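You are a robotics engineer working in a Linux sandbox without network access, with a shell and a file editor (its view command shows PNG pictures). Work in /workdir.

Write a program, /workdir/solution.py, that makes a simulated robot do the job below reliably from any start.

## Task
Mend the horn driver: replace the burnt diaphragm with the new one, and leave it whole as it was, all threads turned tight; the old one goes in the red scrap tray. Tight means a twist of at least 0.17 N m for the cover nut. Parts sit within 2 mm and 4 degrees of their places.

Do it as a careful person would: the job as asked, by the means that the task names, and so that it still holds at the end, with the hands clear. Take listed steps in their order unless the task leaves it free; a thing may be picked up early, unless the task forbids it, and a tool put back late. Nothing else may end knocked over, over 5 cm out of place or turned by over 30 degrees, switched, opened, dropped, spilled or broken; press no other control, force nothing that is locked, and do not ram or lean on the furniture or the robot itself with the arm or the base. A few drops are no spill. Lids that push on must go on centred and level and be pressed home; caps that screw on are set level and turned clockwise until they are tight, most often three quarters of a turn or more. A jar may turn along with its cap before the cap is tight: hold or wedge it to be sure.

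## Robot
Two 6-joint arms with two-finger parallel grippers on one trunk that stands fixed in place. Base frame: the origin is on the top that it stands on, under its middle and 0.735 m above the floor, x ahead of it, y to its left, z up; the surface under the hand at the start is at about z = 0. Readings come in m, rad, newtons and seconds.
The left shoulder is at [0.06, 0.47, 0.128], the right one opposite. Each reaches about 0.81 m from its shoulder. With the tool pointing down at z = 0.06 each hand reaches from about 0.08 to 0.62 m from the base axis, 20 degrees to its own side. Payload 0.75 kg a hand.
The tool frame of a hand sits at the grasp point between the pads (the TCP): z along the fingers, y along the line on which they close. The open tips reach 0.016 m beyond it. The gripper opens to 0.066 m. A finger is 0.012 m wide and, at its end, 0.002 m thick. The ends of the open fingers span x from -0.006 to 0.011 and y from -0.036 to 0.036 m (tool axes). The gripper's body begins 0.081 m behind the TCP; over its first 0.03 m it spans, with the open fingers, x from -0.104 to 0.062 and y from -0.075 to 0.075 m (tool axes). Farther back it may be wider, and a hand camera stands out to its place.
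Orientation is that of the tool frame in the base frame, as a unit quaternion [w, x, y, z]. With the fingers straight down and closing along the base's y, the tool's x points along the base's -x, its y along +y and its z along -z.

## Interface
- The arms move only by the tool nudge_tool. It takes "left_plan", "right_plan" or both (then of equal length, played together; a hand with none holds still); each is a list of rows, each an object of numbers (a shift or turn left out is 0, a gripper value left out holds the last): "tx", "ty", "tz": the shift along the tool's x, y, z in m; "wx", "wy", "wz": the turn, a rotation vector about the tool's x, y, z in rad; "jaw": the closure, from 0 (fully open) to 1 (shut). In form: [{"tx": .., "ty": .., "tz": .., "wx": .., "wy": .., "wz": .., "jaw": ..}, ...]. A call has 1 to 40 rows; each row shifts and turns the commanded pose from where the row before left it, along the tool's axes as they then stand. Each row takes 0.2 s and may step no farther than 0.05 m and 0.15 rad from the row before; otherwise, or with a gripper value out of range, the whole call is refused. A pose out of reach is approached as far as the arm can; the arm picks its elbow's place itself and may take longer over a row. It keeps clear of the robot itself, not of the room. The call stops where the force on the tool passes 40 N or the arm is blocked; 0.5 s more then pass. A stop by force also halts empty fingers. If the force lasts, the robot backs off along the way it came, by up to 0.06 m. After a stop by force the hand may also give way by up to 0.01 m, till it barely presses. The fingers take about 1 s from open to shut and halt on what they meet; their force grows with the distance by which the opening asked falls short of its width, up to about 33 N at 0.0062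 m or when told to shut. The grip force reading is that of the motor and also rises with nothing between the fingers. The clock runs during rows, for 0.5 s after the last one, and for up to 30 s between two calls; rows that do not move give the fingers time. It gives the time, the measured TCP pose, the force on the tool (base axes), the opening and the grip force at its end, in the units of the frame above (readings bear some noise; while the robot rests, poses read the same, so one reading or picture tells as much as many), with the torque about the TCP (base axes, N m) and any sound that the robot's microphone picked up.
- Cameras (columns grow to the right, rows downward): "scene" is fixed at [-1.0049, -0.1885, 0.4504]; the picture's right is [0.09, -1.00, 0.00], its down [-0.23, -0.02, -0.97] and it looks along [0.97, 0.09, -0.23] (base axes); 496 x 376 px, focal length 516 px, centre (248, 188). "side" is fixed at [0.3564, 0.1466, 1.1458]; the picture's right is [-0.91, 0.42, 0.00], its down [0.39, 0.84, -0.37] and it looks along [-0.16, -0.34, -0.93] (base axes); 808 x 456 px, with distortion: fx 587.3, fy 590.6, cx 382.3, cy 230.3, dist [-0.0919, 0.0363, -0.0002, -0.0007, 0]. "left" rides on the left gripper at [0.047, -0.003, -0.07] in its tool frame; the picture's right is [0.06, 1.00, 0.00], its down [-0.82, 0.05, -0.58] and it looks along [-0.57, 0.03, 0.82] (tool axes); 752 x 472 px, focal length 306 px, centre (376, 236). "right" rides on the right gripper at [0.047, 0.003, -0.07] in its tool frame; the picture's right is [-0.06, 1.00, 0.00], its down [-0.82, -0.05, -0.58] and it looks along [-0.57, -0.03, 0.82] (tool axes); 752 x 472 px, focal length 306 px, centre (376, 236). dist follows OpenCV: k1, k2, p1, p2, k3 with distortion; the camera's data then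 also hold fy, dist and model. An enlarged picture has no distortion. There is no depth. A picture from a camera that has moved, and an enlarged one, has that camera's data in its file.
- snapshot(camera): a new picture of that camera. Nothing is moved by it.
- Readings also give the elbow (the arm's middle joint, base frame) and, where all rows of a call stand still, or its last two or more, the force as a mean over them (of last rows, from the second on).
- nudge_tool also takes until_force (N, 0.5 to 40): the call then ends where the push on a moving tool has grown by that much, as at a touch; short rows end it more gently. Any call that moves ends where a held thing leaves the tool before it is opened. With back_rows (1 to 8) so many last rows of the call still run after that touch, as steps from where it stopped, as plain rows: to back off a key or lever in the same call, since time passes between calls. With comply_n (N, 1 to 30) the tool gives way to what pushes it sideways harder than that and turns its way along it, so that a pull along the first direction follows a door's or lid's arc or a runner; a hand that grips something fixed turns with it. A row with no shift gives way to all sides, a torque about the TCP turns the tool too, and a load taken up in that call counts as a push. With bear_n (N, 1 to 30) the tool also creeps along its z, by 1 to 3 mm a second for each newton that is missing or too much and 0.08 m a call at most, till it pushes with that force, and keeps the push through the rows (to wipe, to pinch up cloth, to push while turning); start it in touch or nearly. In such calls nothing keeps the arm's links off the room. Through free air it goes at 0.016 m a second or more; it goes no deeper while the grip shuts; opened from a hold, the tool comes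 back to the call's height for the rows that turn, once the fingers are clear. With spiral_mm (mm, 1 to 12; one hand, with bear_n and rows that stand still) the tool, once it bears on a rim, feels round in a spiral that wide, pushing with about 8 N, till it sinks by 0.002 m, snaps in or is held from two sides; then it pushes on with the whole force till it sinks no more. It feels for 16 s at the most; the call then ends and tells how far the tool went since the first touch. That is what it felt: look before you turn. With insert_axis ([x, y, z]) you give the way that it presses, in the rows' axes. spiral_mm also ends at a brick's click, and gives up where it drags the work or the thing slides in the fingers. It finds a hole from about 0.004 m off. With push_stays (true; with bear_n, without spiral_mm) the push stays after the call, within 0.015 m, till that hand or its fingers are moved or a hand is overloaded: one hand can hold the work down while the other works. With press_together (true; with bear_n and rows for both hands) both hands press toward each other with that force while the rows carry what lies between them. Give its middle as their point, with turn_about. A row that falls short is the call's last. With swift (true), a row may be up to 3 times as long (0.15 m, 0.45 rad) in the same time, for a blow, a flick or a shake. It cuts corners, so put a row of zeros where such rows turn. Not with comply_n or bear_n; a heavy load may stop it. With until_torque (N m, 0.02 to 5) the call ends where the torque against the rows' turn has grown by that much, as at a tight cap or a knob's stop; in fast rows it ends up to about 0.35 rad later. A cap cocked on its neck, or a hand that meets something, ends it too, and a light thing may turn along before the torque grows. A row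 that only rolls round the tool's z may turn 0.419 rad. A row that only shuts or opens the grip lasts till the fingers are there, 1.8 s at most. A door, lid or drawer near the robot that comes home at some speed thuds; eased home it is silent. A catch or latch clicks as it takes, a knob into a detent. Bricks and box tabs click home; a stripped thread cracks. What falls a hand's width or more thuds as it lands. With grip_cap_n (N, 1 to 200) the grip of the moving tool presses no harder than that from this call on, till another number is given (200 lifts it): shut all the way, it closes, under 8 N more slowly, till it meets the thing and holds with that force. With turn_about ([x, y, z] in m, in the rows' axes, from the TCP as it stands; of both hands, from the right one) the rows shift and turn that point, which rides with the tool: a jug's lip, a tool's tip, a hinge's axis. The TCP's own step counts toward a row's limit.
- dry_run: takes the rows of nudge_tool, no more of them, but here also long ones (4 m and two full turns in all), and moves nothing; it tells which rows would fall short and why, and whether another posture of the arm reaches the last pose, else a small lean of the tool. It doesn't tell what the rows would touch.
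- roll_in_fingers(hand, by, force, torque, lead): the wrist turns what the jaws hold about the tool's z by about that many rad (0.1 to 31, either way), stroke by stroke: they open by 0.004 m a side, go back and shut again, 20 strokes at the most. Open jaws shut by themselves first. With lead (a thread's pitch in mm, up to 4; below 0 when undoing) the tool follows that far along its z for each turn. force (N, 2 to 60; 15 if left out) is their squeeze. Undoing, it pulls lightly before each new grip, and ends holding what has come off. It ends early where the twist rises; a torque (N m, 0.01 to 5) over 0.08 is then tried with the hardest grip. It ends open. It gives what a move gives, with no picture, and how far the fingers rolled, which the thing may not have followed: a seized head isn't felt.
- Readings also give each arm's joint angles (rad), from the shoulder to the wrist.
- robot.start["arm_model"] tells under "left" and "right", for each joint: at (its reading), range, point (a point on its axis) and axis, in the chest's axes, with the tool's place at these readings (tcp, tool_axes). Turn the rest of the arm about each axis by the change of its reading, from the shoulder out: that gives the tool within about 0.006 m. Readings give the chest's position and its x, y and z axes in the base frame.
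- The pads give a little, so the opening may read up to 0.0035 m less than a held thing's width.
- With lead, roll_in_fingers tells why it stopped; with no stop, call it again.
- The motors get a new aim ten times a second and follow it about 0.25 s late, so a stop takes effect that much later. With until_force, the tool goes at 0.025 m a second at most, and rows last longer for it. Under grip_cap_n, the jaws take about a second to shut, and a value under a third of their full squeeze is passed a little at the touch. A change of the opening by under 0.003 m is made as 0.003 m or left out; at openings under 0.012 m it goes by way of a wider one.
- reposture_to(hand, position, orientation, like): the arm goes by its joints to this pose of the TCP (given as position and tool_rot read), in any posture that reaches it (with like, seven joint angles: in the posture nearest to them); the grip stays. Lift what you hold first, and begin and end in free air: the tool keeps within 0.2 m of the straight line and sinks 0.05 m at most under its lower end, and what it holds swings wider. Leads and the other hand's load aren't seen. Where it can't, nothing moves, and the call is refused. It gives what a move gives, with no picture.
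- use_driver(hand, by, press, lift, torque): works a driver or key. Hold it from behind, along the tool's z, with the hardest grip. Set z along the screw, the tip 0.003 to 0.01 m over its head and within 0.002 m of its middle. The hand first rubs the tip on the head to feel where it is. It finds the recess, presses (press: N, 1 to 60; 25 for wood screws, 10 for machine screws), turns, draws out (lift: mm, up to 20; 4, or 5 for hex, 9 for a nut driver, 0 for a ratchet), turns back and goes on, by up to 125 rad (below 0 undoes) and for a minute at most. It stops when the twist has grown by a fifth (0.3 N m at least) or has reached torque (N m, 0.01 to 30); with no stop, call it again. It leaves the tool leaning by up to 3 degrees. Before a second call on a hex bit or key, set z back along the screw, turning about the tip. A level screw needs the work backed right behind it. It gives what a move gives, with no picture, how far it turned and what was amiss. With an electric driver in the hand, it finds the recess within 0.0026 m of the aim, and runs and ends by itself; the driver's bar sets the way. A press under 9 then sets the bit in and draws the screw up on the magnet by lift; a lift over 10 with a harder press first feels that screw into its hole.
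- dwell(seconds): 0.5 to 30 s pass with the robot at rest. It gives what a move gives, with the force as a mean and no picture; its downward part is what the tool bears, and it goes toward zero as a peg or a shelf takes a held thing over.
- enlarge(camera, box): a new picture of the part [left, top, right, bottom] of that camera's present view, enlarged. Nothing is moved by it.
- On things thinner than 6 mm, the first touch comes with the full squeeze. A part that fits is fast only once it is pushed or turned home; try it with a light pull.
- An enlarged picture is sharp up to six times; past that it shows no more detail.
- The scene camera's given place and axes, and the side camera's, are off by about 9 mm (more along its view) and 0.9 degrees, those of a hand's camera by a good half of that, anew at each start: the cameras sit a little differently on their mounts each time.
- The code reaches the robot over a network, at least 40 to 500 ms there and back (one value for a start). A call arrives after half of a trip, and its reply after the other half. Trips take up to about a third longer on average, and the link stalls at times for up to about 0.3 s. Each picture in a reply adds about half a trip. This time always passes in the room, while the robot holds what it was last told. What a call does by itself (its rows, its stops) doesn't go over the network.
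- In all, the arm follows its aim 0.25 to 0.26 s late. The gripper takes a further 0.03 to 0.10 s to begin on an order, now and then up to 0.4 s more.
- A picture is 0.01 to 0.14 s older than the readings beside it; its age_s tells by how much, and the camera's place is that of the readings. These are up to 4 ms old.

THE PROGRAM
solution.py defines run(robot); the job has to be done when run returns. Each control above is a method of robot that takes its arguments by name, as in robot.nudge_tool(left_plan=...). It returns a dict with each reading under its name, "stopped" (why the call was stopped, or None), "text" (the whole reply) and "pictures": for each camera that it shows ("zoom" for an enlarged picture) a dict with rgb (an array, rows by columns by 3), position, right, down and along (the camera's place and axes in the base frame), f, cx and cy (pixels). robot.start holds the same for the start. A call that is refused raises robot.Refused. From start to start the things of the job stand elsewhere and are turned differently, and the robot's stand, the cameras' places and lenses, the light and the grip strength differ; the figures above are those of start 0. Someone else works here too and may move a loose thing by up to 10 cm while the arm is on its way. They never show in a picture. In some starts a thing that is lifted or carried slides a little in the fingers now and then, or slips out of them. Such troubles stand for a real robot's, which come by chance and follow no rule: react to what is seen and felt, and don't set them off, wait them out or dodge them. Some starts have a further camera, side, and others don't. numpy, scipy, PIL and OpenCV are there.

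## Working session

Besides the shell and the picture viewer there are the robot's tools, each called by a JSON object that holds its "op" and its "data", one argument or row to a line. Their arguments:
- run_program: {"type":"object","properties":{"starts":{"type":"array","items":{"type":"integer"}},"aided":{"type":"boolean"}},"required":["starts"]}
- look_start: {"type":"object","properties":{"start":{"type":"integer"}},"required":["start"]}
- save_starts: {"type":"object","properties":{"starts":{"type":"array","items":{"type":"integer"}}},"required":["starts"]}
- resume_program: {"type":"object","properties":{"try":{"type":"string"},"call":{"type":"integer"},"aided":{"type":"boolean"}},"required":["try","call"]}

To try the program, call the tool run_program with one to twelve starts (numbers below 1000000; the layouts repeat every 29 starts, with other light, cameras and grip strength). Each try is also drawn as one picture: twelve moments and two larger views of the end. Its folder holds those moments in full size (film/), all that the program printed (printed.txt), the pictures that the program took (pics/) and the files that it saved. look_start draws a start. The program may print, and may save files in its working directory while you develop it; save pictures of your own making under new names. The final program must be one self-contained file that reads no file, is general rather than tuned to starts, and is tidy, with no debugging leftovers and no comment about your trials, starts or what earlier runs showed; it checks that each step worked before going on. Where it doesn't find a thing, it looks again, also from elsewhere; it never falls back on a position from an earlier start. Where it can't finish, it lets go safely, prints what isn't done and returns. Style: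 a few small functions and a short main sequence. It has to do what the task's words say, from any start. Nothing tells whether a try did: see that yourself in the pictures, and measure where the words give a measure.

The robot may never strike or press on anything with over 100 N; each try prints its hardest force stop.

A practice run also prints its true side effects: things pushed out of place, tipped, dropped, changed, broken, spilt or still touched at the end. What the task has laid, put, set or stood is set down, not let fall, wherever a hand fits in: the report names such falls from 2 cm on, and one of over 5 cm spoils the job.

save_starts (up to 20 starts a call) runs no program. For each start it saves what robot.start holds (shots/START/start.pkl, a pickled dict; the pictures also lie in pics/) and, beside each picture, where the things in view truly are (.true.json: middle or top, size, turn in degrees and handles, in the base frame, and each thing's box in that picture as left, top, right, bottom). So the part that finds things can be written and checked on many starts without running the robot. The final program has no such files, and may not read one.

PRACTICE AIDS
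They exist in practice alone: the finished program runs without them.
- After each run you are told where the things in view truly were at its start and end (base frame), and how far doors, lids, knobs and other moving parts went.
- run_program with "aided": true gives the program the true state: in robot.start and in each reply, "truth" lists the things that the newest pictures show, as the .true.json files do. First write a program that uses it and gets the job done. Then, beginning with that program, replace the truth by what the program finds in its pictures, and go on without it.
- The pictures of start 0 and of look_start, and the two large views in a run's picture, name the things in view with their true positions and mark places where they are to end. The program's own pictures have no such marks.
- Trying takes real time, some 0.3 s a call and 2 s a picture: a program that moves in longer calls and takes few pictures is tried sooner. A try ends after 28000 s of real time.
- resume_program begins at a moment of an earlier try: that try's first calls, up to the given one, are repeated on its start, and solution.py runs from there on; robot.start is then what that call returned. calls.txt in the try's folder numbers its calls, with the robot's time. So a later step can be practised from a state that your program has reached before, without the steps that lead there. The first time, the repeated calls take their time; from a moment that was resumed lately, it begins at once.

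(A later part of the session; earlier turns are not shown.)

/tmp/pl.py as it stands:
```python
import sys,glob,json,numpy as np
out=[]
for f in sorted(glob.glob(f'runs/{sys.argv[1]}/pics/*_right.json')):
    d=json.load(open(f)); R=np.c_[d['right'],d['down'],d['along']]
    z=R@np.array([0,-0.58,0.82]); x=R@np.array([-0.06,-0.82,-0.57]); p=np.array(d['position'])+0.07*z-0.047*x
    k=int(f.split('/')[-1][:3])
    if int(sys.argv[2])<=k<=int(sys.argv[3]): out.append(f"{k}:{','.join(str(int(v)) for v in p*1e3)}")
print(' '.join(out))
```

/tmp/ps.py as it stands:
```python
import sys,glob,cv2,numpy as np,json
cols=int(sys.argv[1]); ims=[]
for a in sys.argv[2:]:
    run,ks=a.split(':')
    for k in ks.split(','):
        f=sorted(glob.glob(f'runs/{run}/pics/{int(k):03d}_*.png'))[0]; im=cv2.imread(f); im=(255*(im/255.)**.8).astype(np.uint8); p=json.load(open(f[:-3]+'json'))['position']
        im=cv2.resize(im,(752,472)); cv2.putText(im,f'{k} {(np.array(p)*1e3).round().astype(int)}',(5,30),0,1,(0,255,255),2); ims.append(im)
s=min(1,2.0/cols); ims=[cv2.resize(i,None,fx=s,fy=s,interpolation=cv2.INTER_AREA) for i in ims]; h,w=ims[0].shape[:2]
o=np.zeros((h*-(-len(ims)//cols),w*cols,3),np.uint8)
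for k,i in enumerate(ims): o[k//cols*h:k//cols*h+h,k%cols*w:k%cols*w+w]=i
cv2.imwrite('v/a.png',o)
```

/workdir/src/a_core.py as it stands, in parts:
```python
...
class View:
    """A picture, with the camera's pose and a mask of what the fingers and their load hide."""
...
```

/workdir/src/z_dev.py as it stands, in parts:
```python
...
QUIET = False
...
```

View /workdir/v/a.png

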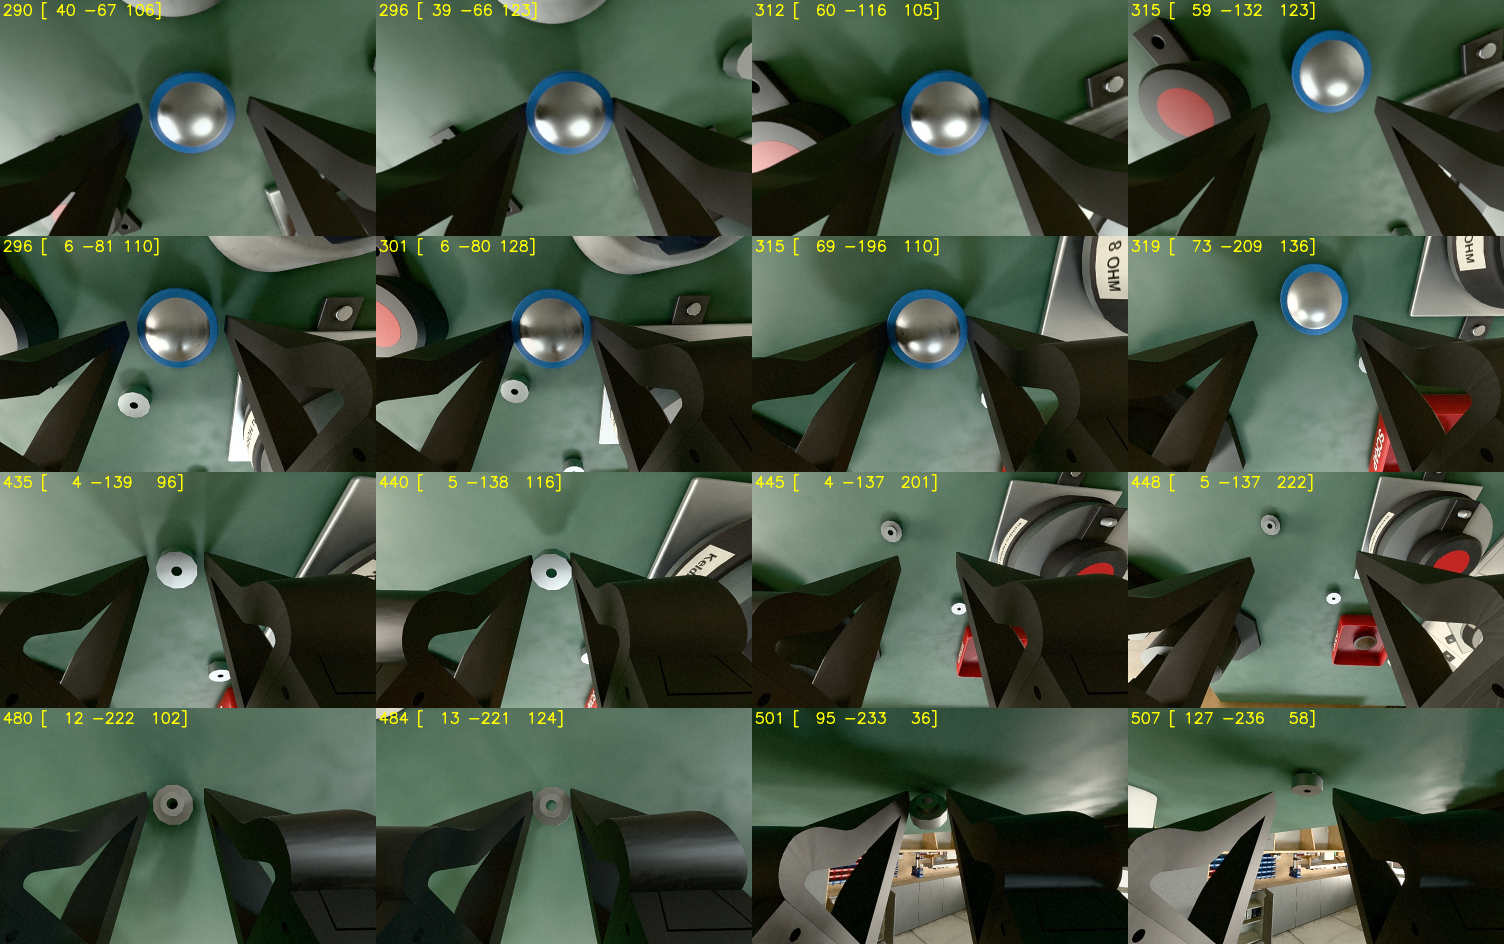

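{"op": "run_program", "data": {
  "starts": [1024,1025,1026,1027,1028,1029,1030,1031,1032,1033,1034,1035]
}}

```text
start 1024: the program ran to its end; ended at 1238 s after 577 calls; force stops 0; side effects: none; picture: runs/038_start1024/film.png
truly, at the start (base frame, m): new diaphragm middle [0.132, -0.044, 0.011], turned 147.0 degrees; back cover middle [0.216, -0.145, 0.073], turned -45.0 degrees; cover nut middle [0.185, -0.114, 0.072], turned -45.0 degrees; cover nut middle [0.247, -0.176, 0.072], turned -45.0 degrees; red scrap tray top [0.364, -0.308, 0.004], turned -45.0 degrees; red scrap tray middle [0.364, -0.308, 0.015], turned -45.0 degrees
truly, at the end (base frame, m): new diaphragm middle [0.216, -0.145, 0.064], turned 118.0 degrees; back cover middle [0.216, -0.146, 0.073], turned -45.0 degrees; cover nut middle [0.185, -0.114, 0.072], turned 163.0 degrees; cover nut middle [0.247, -0.176, 0.072], turned 7.0 degrees; burnt diaphragm middle [0.366, -0.305, 0.015], turned -135.0 degrees; red scrap tray top [0.364, -0.308, 0.004], turned -45.0 degrees; leaflet middle [0.361, 0.002, 0.133], turned -36.0 degrees; red scrap tray middle [0.364, -0.308, 0.015], turned -45.0 degrees
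The driver is mended.

start 1025: the program ran to its end; ended at 1153 s after 636 calls; force stops 0; side effects: none; picture: runs/038_start1025/film.png
truly, at the start (base frame, m): new diaphragm middle [0.05, -0.104, 0.011], turned 60.0 degrees; back cover middle [0.216, -0.145, 0.073], turned -45.0 degrees; cover nut middle [0.185, -0.114, 0.072], turned -45.0 degrees; cover nut middle [0.247, -0.176, 0.072], turned -45.0 degrees; red scrap tray top [0.364, -0.308, 0.004], turned -45.0 degrees; red scrap tray middle [0.364, -0.308, 0.015], turned -45.0 degrees
truly, at the end (base frame, m): new diaphragm middle [0.215, -0.145, 0.064], turned 44.0 degrees; back cover middle [0.216, -0.144, 0.073], turned -45.0 degrees; cover nut middle [0.185, -0.114, 0.072], turned 78.0 degrees; cover nut middle [0.247, -0.176, 0.072], turned 126.0 degrees; burnt diaphragm middle [0.365, -0.307, 0.015], turned -135.0 degrees; red scrap tray top [0.365, -0.307, 0.004], turned -45.0 degrees; leaflet middle [0.449, -0.037, 0.133], turned -43.0 degrees; red scrap tray middle [0.365, -0.307, 0.015], turned -45.0 degrees
The driver is mended.

start 1026: the program ran to its end; ended at 774 s after 388 calls; force stops 0; side effects: none; picture: runs/038_start1026/film.png
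truly, at the start (base frame, m): new diaphragm middle [0.109, -0.049, 0.011], turned -87.0 degrees; back cover middle [0.216, -0.145, 0.073], turned -45.0 degrees; cover nut middle [0.185, -0.114, 0.072], turned -45.0 degrees; cover nut middle [0.247, -0.176, 0.072], turned -45.0 degrees; red scrap tray top [0.364, -0.308, 0.004], turned -45.0 degrees; red scrap tray middle [0.364, -0.308, 0.015], turned -45.0 degrees; leaflet middle [0.378, -0.054, 0.133], turned -44.0 degrees
truly, at the end (base frame, m): new diaphragm middle [0.215, -0.144, 0.064], turned -116.0 degrees; back cover middle [0.216, -0.145, 0.073], turned -45.0 degrees; cover nut middle [0.185, -0.114, 0.072], turned -6.0 degrees; cover nut middle [0.235, -0.28, 0.007], turned 3.0 degrees; burnt diaphragm middle [0.365, -0.306, 0.015], turned -136.0 degrees; red scrap tray top [0.364, -0.308, 0.004], turned -45.0 degrees; leaflet middle [0.378, -0.054, 0.133], turned -44.0 degrees; red scrap tray middle [0.364, -0.308, 0.015], turned -45.0 degrees
Gave up, because the first nut does not run down. Not done: tighten the first nut, tighten the second nut.

start 1027: the program ran to its end; ended at 1025 s after 603 calls; force stops 0; side effects: none; picture: runs/038_start1027/film.png
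truly, at the start (base frame, m): new diaphragm middle [0.044, -0.125, 0.011], turned -153.0 degrees; back cover middle [0.145, -0.074, 0.073], turned -45.0 degrees; cover nut middle [0.114, -0.043, 0.072], turned -45.0 degrees; cover nut middle [0.176, -0.105, 0.072], turned -45.0 degrees; red scrap tray top [0.293, -0.237, 0.004], turned -45.0 degrees; red scrap tray middle [0.293, -0.237, 0.015], turned -45.0 degrees; leaflet middle [0.398, 0.01, 0.133], turned -33.0 degrees
truly, at the end (base frame, m): new diaphragm middle [0.145, -0.074, 0.064], turned 124.0 degrees; back cover middle [0.145, -0.074, 0.073], turned -44.0 degrees; cover nut middle [0.114, -0.043, 0.072], turned 8.0 degrees; cover nut middle [0.176, -0.105, 0.072], turned -170.0 degrees; burnt diaphragm middle [0.293, -0.234, 0.015], turned -135.0 degrees; red scrap tray top [0.294, -0.237, 0.004], turned -45.0 degrees; red scrap tray middle [0.294, -0.237, 0.015], turned -45.0 degrees; leaflet middle [0.398, 0.01, 0.133], turned -33.0 degrees
The driver is mended.

start 1028: the program ran to its end; ended at 1025 s after 598 calls; force stops 0; side effects: none; picture: runs/038_start1028/film.png
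truly, at the start (base frame, m): new diaphragm middle [0.12, -0.029, 0.011], turned -67.0 degrees; back cover middle [0.216, -0.145, 0.073], turned -45.0 degrees; cover nut middle [0.185, -0.114, 0.072], turned -45.0 degrees; cover nut middle [0.247, -0.176, 0.072], turned -45.0 degrees; red scrap tray top [0.364, -0.308, 0.004], turned -45.0 degrees; red scrap tray middle [0.364, -0.308, 0.015], turned -45.0 degrees; leaflet middle [0.316, 0.092, 0.133], turned -58.0 degrees
truly, at the end (base frame, m): new diaphragm middle [0.215, -0.145, 0.064], turned -112.0 degrees; back cover middle [0.216, -0.146, 0.073], turned -45.0 degrees; cover nut middle [0.185, -0.114, 0.072], turned 170.0 degrees; cover nut middle [0.247, -0.176, 0.072], turned 120.0 degrees; burnt diaphragm middle [0.366, -0.305, 0.015], turned -136.0 degrees; red scrap tray top [0.365, -0.307, 0.004], turned -45.0 degrees; red scrap tray middle [0.365, -0.307, 0.015], turned -45.0 degrees; leaflet middle [0.316, 0.092, 0.133], turned -58.0 degrees
The driver is mended.

start 1029: the program ran to its end; ended at 1111 s after 639 calls; force stops 0; side effects: none; picture: runs/038_start1029/film.png
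truly, at the start (base frame, m): new diaphragm middle [0.089, -0.228, 0.011], turned -108.0 degrees; back cover middle [0.145, -0.074, 0.073], turned -45.0 degrees; cover nut middle [0.114, -0.043, 0.072], turned -45.0 degrees; cover nut middle [0.176, -0.105, 0.072], turned -45.0 degrees; red scrap tray top [0.293, -0.237, 0.004], turned -45.0 degrees; red scrap tray middle [0.293, -0.237, 0.015], turned -45.0 degrees
truly, at the end (base frame, m): new diaphragm middle [0.145, -0.074, 0.064], turned 162.0 degrees; back cover middle [0.145, -0.074, 0.073], turned -45.0 degrees; cover nut middle [0.114, -0.043, 0.072], turned 34.0 degrees; cover nut middle [0.176, -0.105, 0.072], turned 162.0 degrees; burnt diaphragm middle [0.294, -0.234, 0.015], turned -135.0 degrees; red scrap tray top [0.294, -0.237, 0.004], turned -45.0 degrees; leaflet middle [0.289, 0.073, 0.133], turned -44.0 degrees; red scrap tray middle [0.294, -0.237, 0.015], turned -45.0 degrees
The driver is mended.

start 1030: the program ran to its end; ended at 999 s after 625 calls; force stops 0; side effects: none; picture: runs/038_start1030/film.png
truly, at the start (base frame, m): new diaphragm middle [0.069, -0.112, 0.011], turned 42.0 degrees; back cover middle [0.216, -0.145, 0.073], turned -45.0 degrees; cover nut middle [0.185, -0.114, 0.072], turned -45.0 degrees; cover nut middle [0.247, -0.176, 0.072], turned -45.0 degrees; red scrap tray top [0.364, -0.308, 0.004], turned -45.0 degrees; red scrap tray middle [0.364, -0.308, 0.015], turned -45.0 degrees; leaflet middle [0.369, -0.014, 0.133], turned -40.0 degrees
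truly, at the end (base frame, m): new diaphragm middle [0.215, -0.145, 0.064], turned -33.0 degrees; back cover middle [0.215, -0.144, 0.073], turned -45.0 degrees; cover nut middle [0.185, -0.114, 0.072], turned 44.0 degrees; cover nut middle [0.247, -0.176, 0.072], turned 167.0 degrees; burnt diaphragm middle [0.364, -0.309, 0.015], turned -135.0 degrees; red scrap tray top [0.364, -0.308, 0.004], turned -45.0 degrees; leaflet middle [0.369, -0.014, 0.133], turned -40.0 degrees; red scrap tray middle [0.364, -0.308, 0.015], turned -45.0 degrees
The driver is mended.

start 1031: the program ran to its end; ended at 1069 s after 602 calls; force stops 0; side effects: none; picture: runs/038_start1031/film.png
truly, at the start (base frame, m): new diaphragm middle [0.095, -0.182, 0.011], turned 78.0 degrees; back cover middle [0.145, -0.074, 0.073], turned -45.0 degrees; cover nut middle [0.114, -0.043, 0.072], turned -45.0 degrees; cover nut middle [0.176, -0.105, 0.072], turned -45.0 degrees; red scrap tray top [0.293, -0.237, 0.004], turned -45.0 degrees; red scrap tray middle [0.293, -0.237, 0.015], turned -45.0 degrees
truly, at the end (base frame, m): new diaphragm middle [0.145, -0.074, 0.064], turned -15.0 degrees; back cover middle [0.145, -0.074, 0.073], turned -45.0 degrees; cover nut middle [0.114, -0.043, 0.072], turned 76.0 degrees; cover nut middle [0.176, -0.105, 0.072], turned -167.0 degrees; burnt diaphragm middle [0.291, -0.24, 0.015], turned -136.0 degrees; red scrap tray top [0.293, -0.237, 0.004], turned -45.0 degrees; leaflet middle [0.352, 0.025, 0.133], turned -38.0 degrees; red scrap tray middle [0.293, -0.237, 0.015], turned -45.0 degrees
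The driver is mended.

start 1032: the program ran to its end; ended at 1141 s after 699 calls; force stops 0; side effects: none; picture: runs/038_start1032/film.png
truly, at the start (base frame, m): new diaphragm middle [0.102, -0.042, 0.011], turned -10.0 degrees; back cover middle [0.216, -0.145, 0.073], turned -45.0 degrees; cover nut middle [0.185, -0.114, 0.072], turned -45.0 degrees; cover nut middle [0.247, -0.176, 0.072], turned -45.0 degrees; red scrap tray top [0.364, -0.308, 0.004], turned -45.0 degrees; red scrap tray middle [0.364, -0.308, 0.015], turned -45.0 degrees
truly, at the end (base frame, m): new diaphragm middle [0.215, -0.145, 0.064], turned -40.0 degrees; back cover middle [0.216, -0.145, 0.073], turned -45.0 degrees; cover nut middle [0.185, -0.114, 0.072], turned 135.0 degrees; cover nut middle [0.247, -0.176, 0.072], turned -104.0 degrees; burnt diaphragm middle [0.365, -0.306, 0.015], turned -135.0 degrees; red scrap tray top [0.364, -0.308, 0.004], turned -45.0 degrees; leaflet middle [0.334, 0.018, 0.133], turned -39.0 degrees; red scrap tray middle [0.364, -0.308, 0.015], turned -45.0 degrees
the new diaphragm sits askew in the fingers
The driver is mended.

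start 1033: the program ran to its end; ended at 1140 s after 739 calls; force stops 0; side effects: none; picture: runs/038_start1033/film.png
truly, at the start (base frame, m): new diaphragm middle [0.109, -0.026, 0.011], turned 1.0 degrees; back cover middle [0.216, -0.145, 0.073], turned -45.0 degrees; cover nut middle [0.185, -0.114, 0.072], turned -45.0 degrees; cover nut middle [0.247, -0.176, 0.072], turned -45.0 degrees; red scrap tray top [0.364, -0.308, 0.004], turned -45.0 degrees; red scrap tray middle [0.364, -0.308, 0.015], turned -45.0 degrees
truly, at the end (base frame, m): new diaphragm middle [0.215, -0.144, 0.064], turned -72.0 degrees; back cover middle [0.215, -0.145, 0.073], turned -44.0 degrees; cover nut middle [0.185, -0.114, 0.072], turned -12.0 degrees; cover nut middle [0.247, -0.176, 0.072], turned 12.0 degrees; burnt diaphragm middle [0.365, -0.306, 0.015], turned -134.0 degrees; red scrap tray top [0.365, -0.307, 0.004], turned -45.0 degrees; red scrap tray middle [0.365, -0.307, 0.015], turned -45.0 degrees; leaflet middle [0.456, -0.008, 0.133], turned -42.0 degrees
the part slipped out
the new diaphragm sits askew in the fingers
The driver is mended.

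start 1034: the program ran to its end; ended at 1072 s after 649 calls; force stops 0; side effects: none; picture: runs/038_start1034/film.png
truly, at the start (base frame, m): new diaphragm middle [0.019, -0.139, 0.011], turned -87.0 degrees; back cover middle [0.216, -0.145, 0.073], turned -45.0 degrees; cover nut middle [0.185, -0.114, 0.072], turned -45.0 degrees; cover nut middle [0.247, -0.176, 0.072], turned -45.0 degrees; red scrap tray top [0.364, -0.308, 0.004], turned -45.0 degrees; red scrap tray middle [0.364, -0.308, 0.015], turned -45.0 degrees
truly, at the end (base frame, m): new diaphragm middle [0.216, -0.145, 0.064], turned 179.0 degrees; back cover middle [0.217, -0.145, 0.073], turned -45.0 degrees; cover nut middle [0.185, -0.114, 0.072], turned 102.0 degrees; cover nut middle [0.247, -0.176, 0.072], turned 169.0 degrees; burnt diaphragm middle [0.365, -0.304, 0.015], turned -134.0 degrees; red scrap tray top [0.364, -0.308, 0.004], turned -45.0 degrees; leaflet middle [0.368, 0.003, 0.133], turned -39.0 degrees; red scrap tray middle [0.364, -0.308, 0.015], turned -45.0 degrees
the part slipped out
The driver is mended.

start 1035: the program ran to its end; ended at 1042 s after 639 calls; force stops 0; side effects: none; picture: runs/038_start1035/film.png
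truly, at the start (base frame, m): new diaphragm middle [0.072, -0.187, 0.011], turned 132.0 degrees; back cover middle [0.145, -0.074, 0.073], turned -45.0 degrees; cover nut middle [0.114, -0.043, 0.072], turned -45.0 degrees; cover nut middle [0.176, -0.105, 0.072], turned -45.0 degrees; red scrap tray top [0.293, -0.237, 0.004], turned -45.0 degrees; red scrap tray middle [0.293, -0.237, 0.015], turned -45.0 degrees
truly, at the end (base frame, m): new diaphragm middle [0.144, -0.075, 0.064], turned 44.0 degrees; back cover middle [0.145, -0.074, 0.073], turned -45.0 degrees; cover nut middle [0.114, -0.043, 0.072], turned -171.0 degrees; cover nut middle [0.176, -0.105, 0.072], turned 121.0 degrees; burnt diaphragm middle [0.294, -0.243, 0.015], turned -136.0 degrees; red scrap tray top [0.294, -0.237, 0.004], turned -45.0 degrees; red scrap tray middle [0.294, -0.237, 0.015], turned -45.0 degrees; leaflet middle [0.38, 0.04, 0.133], turned -43.0 degrees
The driver is mended.
```

```bash
cd /workdir && cmp solution.py old/final_v2.py && echo same; python3 /tmp/pl.py 038_start1026 0 999 | fold -w 220; tail -50 runs/038_start1026/calls.txt | tr '\n' ';' | fold -w 220; ls runs/038_start1026/pics | tail -5; cat src/z_dev.py src/t8.py mk.sh
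```

```text
same
0:336,-425,273 6:130,-197,309 8:130,-196,309 11:133,-305,314 14:199,-168,315 19:182,-204,314 26:252,-202,312 31:287,-142,314 37:179,-83,311 41:143,-141,311 48:183,-110,137 51:184,-108,103 53:183,-109,85 60:185,-110,90 63
:186,-110,92 67:186,-110,90 70:186,-110,90 73:187,-110,91 76:187,-110,92 79:186,-110,93 82:186,-110,93 85:187,-110,94 88:186,-110,96 91:186,-110,97 100:183,-103,116 110:73,-126,51 116:73,-128,54 123:247,-176,138 125:247,
-177,99 127:247,-176,87 132:244,-176,87 134:245,-176,89 137:243,-176,90 139:244,-175,91 142:244,-176,92 144:244,-175,93 148:244,-175,91 150:244,-176,92 153:244,-176,93 155:244,-175,94 158:244,-175,95 163:248,-175,119 171
:235,-281,52 177:233,-284,54 185:214,-147,126 187:214,-142,104 191:213,-145,87 194:213,-146,105 203:-2,-198,55 208:1,-202,60 217:213,-145,117 219:216,-144,97 224:213,-144,81 230:213,-145,99 237:370,-308,97 241:364,-307,6
1 246:360,-304,60 254:107,-42,64 258:108,-43,43 260:107,-43,29 264:108,-45,44 270:216,-139,104 272:217,-139,95 274:216,-141,91 276:216,-141,91 278:216,-140,91 280:217,-140,91 282:217,-139,89 284:217,-139,89 286:216,-141,
89 288:216,-140,84 290:216,-140,80 294:217,-138,104 302:2,-192,67 304:1,-194,45 308:2,-193,28 311:4,-193,45 317:215,-140,117 319:215,-139,108 322:215,-139,102 324:216,-140,102 326:216,-142,102 328:216,-142,103 330:217,-1
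40,103 332:217,-140,99 334:216,-140,96 336:217,-140,92 338:217,-140,89 340:217,-140,87 343:216,-140,111 351:76,-124,62 354:75,-126,38 359:77,-125,23 364:77,-125,42 369:185,-106,113 371:184,-107,103 373:183,-108,98 375:18
4,-108,95 377:183,-109,94 380:186,-110,94 387:184,-108,92 389:185,-107,91 395:184,-107,95 398:184,-107,90 400:184,-107,90 403:184,-107,89 409:184,-109,91 411:184,-108,90 414:184,-108,89 416:184,-109,89 418:183,-107,90 42
1:184,-107,86 427:184,-108,89 429:184,-107,89
339 625.8 s snapshot;340 627.7 s nudge_tool;341 628.8 s nudge_tool;342 628.9 s snapshot;343 632.1 s nudge_tool;344 633.1 s nudge_tool;345 634.2 s nudge_tool;346 635.2 s nudge_tool;347 645.9 s nudge_tool;348 646.0 s snaps
hot;349 657.4 s nudge_tool;350 657.5 s snapshot;351 659.2 s nudge_tool;352 660.3 s nudge_tool;353 661.3 s nudge_tool;354 672.0 s nudge_tool;355 672.2 s snapshot;356 673.7 s nudge_tool;357 684.4 s nudge_tool;358 684.5 s s
napshot;359 696.3 s nudge_tool;360 696.4 s snapshot;361 708.2 s nudge_tool;362 708.4 s snapshot;363 710.1 s nudge_tool;364 711.1 s nudge_tool;365 712.2 s nudge_tool;366 713.3 s nudge_tool;367 724.1 s nudge_tool;368 724.3
 s snapshot;369 735.7 s nudge_tool;370 735.8 s snapshot;371 747.3 s nudge_tool;372 747.5 s snapshot;373 751.0 s nudge_tool;374 751.1 s snapshot;375 754.7 s nudge_tool;376 754.9 s snapshot;377 756.5 s nudge_tool;378 759.4
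 s nudge_tool;379 759.6 s snapshot;380 761.4 s nudge_tool;381 762.5 s nudge_tool;382 763.5 s nudge_tool;383 764.6 s nudge_tool;384 767.5 s nudge_tool;385 767.6 s snapshot;386 771.1 s nudge_tool;387 771.2 s snapshot;388 7
73.9 s nudge_tool;421_right.png
427_right.json
427_right.png
429_right.json
429_right.png


# ---- development only
import pickle, time, sys, traceback
np.set_printoptions(precision=2, suppress=True, linewidth=170)
class Spy:
    def __init__(s, robot):
        s.robot, s.start, s.Refused, s.log, s.base, s.views, s.fits = robot, robot.start, robot.Refused, [('start', {}, robot.start)], 0, [], []
    def __getattr__(s, name):
        def call(**kw):
            r = getattr(s.robot, name)(**kw)
            if name == 'dry_run' and 'every row' not in r['text'] and not QUIET: print('    dry_run', r['text'][28:110].replace('\n', ' '))
            s.log.append((name, kw, {k: v for k, v in r.items() if k != 'pictures'}))
            if name == 'nudge_tool' and (r['stopped'] or extra(r)): print('  !', s.n, r['stopped'], extra(r), r['right_ft_force'], r['right_finger_gap'])
            return r
        return call
    @property
    def n(s): return s.base + len(s.log) - 1
    def save(s):
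        pickle.dump([(a, b, {k: v for k, v in r.items() if k != 'pictures'}) for a, b, r in s.log], open('log.pkl', 'wb'))
        s.pack(0); pickle.dump(s.views, open('views.pkl', 'wb'))
    def pack(s, keep):
        for i, v in enumerate(s.views[:len(s.views) - keep]):
            if isinstance(v, dict): continue
            d = {k: x for k, x in v.__dict__.items() if k not in ('slopes', 'grain', 'rgb', 'masked')}
            d['png'] = cv2.imencode('.png', v.rgb)[1]; d['mask'] = cv2.imencode('.png', v.masked)[1]; s.views[i] = d
_look = Hand.look
def _spy_look(self, *a, **k):
    v = _look(self, *a, **k); r = self.robot
    v.k, v.truth, v.gap, v.mount, v.camera0, v.fits = r.n, r.log[-1][2].get('truth'), self.gap, self.mount, v.camera, []; r.views.append(v); r.pack(2); return v
Hand.look = _spy_look
def mname(m):
    for n in ('COVER', 'NUT', 'DIAPHRAGM', 'TRAY', 'DRIVER'):
        if m.edges.shape == globals()[n].edges.shape and np.allclose(m.edges, globals()[n].edges): return n
    return 'BODY' if m.edges.shape == BODY.edges.shape else 'other'
QUIET = False
_locate = View.locate
def _spy_locate(self, model, guess, flat, *a, **k):
    m, f = _locate(self, model, guess, flat, *a, **k); who = sys._getframe(1).f_code.co_name
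    if hasattr(self, 'fits') and who != 'examine': self.fits.append((mname(model), inv(self.camera) @ f, m, who))
    if not QUIET and who != 'examine' and (who != 'sight_driver' or 0.3 < m < 0.65) and (who != 'check_grasp' or flat < 5 or m > 0.5): print('   ', getattr(self, 'k', ''), who, mname(model), flat, round(m, 2), fmt(step_between(guess, f)), 'at', f[:3, 3]*1e3)
    return m, f
View.locate = _spy_locate
def fmt(step): return f"{step[:3]*1e3} mm {step[3:]/DEG} deg"
_sightings = Bench.sightings
def _spy_sightings(self, part, view, depth):
    for m, f in _sightings(self, part, view, depth):
        if not QUIET and m > 0.4: print('    sighting', getattr(view, 'k', ''), part.name, round(float(m), 2), 'tilt', round(tilt(f) / DEG), (part.middle(f) * 1e3).round().astype(int).tolist())
        if hasattr(view, 'fits') and m > 0.4: view.fits.append((mname(part.model), inv(view.camera) @ f, m, 'sightings'))
        yield m, f
Bench.sightings = _spy_sightings
def state(hand, tag='', ref=None):
    r = hand.reply
    print(hand.robot.n, tag, 't', r['time_s'], fmt(step_between(ref, hand.pose)) if ref is not None else hand.pose[:3,3]*1e3, 'yaw', round(yaw_of(hand.pose)/DEG), 'lean', round(180 - tilt(hand.pose)/DEG), 'F', r['right_ft_force'], 'gap', r['right_finger_gap'])
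def extra(r): return [l for l in r['text'].split('\n') if not l.startswith(("left", "right", "chest", "time_s", "stops so far", "stopped in"))] or ''
def truth(robot, name):
    for n, kw, r in robot.log[::-1]:
        if r.get('truth'): return [(t.get('centre'), t['yaw'], t.get('tilt'), t.get('foot_top_z')) for t in r['truth'] if t['name'] == name]
def trace(owner, name):
    get, put = (owner.get, owner.__setitem__) if isinstance(owner, dict) else (partial(getattr, owner), partial(setattr, owner))
    f = get(name)
    def g(*a, **k):
        hand = a[0] if isinstance(a[0], Hand) else a[0].hand
        try: out = f(*a, **k)
        except Exception as e:
            state(hand, f'{name} RAISED {e!r}'); raise
        state(hand, name + ' ' + ' '.join(x.name for x in a if isinstance(x, Part)) + ('' if out is None or isinstance(out, (np.ndarray, View)) else f' -> {round(out*1e3, 2) if isinstance(out, float) else out}')); return out
    put(name, g)
def keep(bench, tag):
    hand = bench.hand; robot = hand.robot; print('CHECKPOINT', tag, robot.n)
    data = lambda o: {k: v for k, v in o.__dict__.items() if isinstance(v, (np.ndarray, dict, float, int, tuple, type(None)))}
    start = {k: v for k, v in robot.start.items()}
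    h = data(hand); h['reply'] = {k: v for k, v in hand.reply.items() if k != 'pictures'}
    pickle.dump(dict(hand=h, start=start, n=robot.n, bench=data(bench), parts={p.name: {k: v for k, v in data(p).items() if k not in ('model', 'paint', 'period', 'width', 'waist', 'core')} for p in [bench.driver] + bench.parts}), open(f'ck_{tag}.pkl', 'wb'))
def restore(robot, run, tag):
    s = pickle.load(open(f'/workdir/runs/{run}/ck_{tag}.pkl', 'rb'))
    robot.start, robot.base = s['start'], s['n']
    hand = Hand(robot); hand.__dict__.update(s['hand']); bench = Bench(hand); bench.__dict__.update(s['bench'])
    for p in [bench.driver] + bench.parts: p.__dict__.update(s['parts'][p.name])
    bench.new.seat = bench.old.seat
    return bench
def run(robot):
    spy = Spy(robot); out = sys.stdout; sys.stdout = open('trace.txt', 'w')
    try: main(spy)
    except Exception: traceback.print_exc(file=sys.stdout)
    finally:
        spy.save(); sys.stdout.close(); sys.stdout = out
        L = open('trace.txt').read().split('\n')
        print('\n'.join([l[:150] for l in L if 'RAISED' in l or l.startswith(('  !', 'the '))][:0] + [l[:150] for l in L if l.startswith('=====')][-1:] + L[-2:]))
T0 = time.time()
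RESUME = None
def main(robot):
    for n in ('find_driver', 'square_up', 'find', 'travel'): trace(Bench, n)
    for n in ('reach_for', 'grip', 'set_down', 'lower_onto', 'install', 'gauge', 'unscrew', 'tighten', 'release', 'recover'): trace(globals(), n)
    bench = restore(robot, RESUME[0], RESUME[1]) if RESUME else Bench(Hand(robot))
    try:
        for k, (name, step) in enumerate(steps(bench)):
            if RESUME and k <= RESUME[1]: continue
            print('=====', k, name, 'real', round(time.time() - T0), 'cpu', round(time.process_time())); step(); keep(bench, k)
    except Exception: traceback.print_exc(file=sys.stdout); withdraw(bench); print('FAILED', name); return
    withdraw(bench); print('ALL DONE')
T0 = time.time()
#!/bin/bash
cd /workdir/src; cat a_core.py b_hand.py $(ls [c-y]_*.py 2>/dev/null) z_dev.py $1 > ../solution.py; python3 -c "import ast;ast.parse(open('../solution.py').read())"
python3 /tmp/names.py ../solution.py
```

View /workdir/runs/038_start1026/film.png

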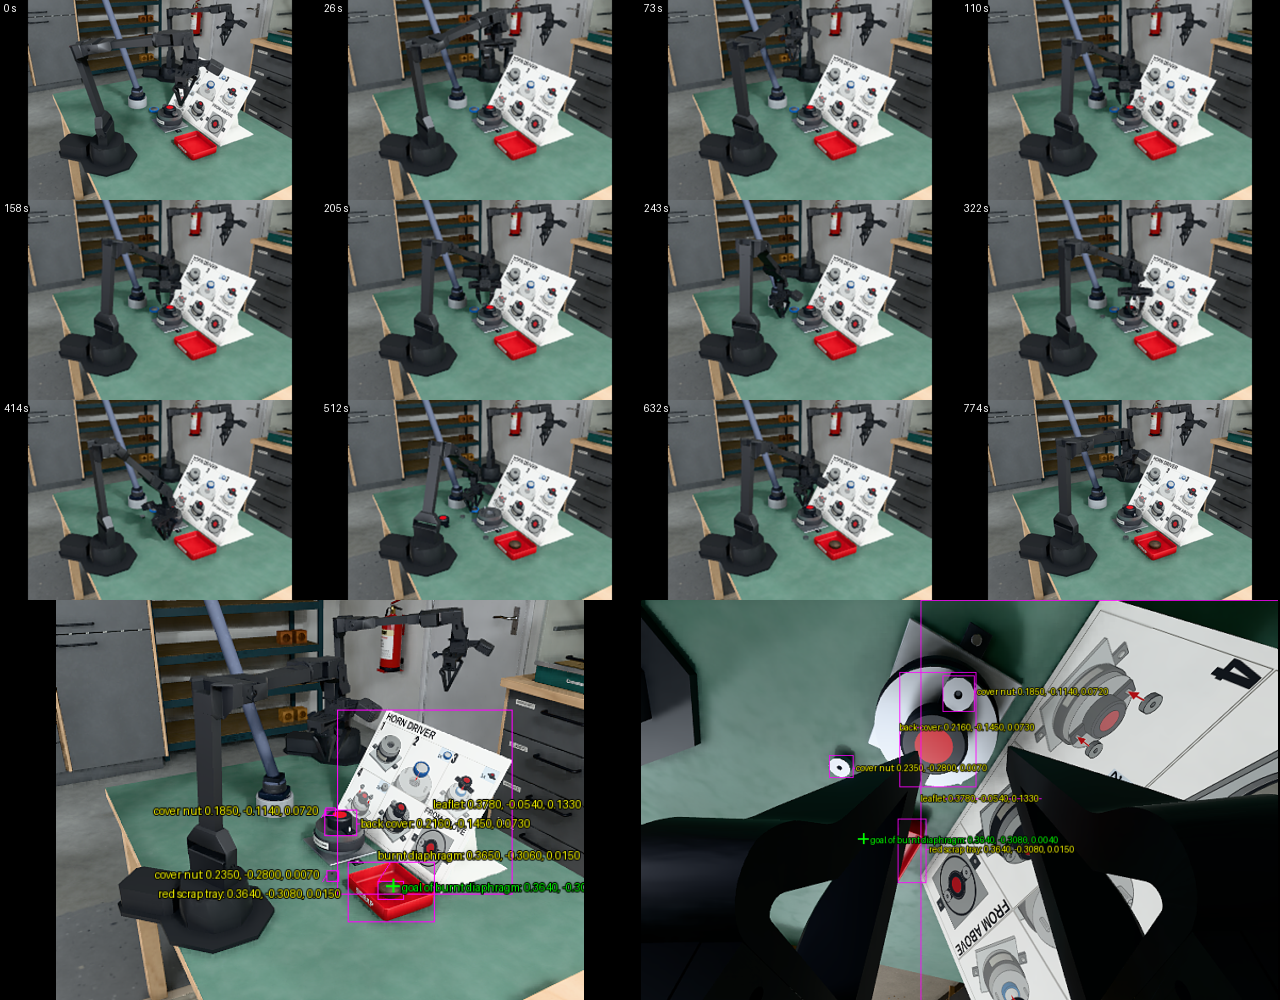

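```bash
cd /workdir && python3 /tmp/ps.py 3 038_start1026:53,60,63,380,400,409,414,416,418,421,427,429 && cp v/a.png v/b.png; cat > /tmp/g.py <<'E'
exec(open('off.py').read()); QUIET=True
import json
from PIL import Image
run=sys.argv[1]
def load(k):
    f=sorted(glob.glob(f'runs/{run}/pics/{k:03d}_*.png'))[0]; d=json.load(open(f[:-3]+'json')); d['rgb']=np.array(Image.open(f).convert('RGB')); return View(d)
E
cat runs/038_start1026/pics/429_right.json
```

```text
{"position": [0.1372, -0.0986, 0.159], "right": [0.2744, 0.9614, 0.0188], "down": [0.7745, -0.2326, 0.5883], "along": [0.5699, -0.1468, -0.8084], "f": 306.5, "cx": 376.0, "cy": 236.0, "age_s": 0.098}
```

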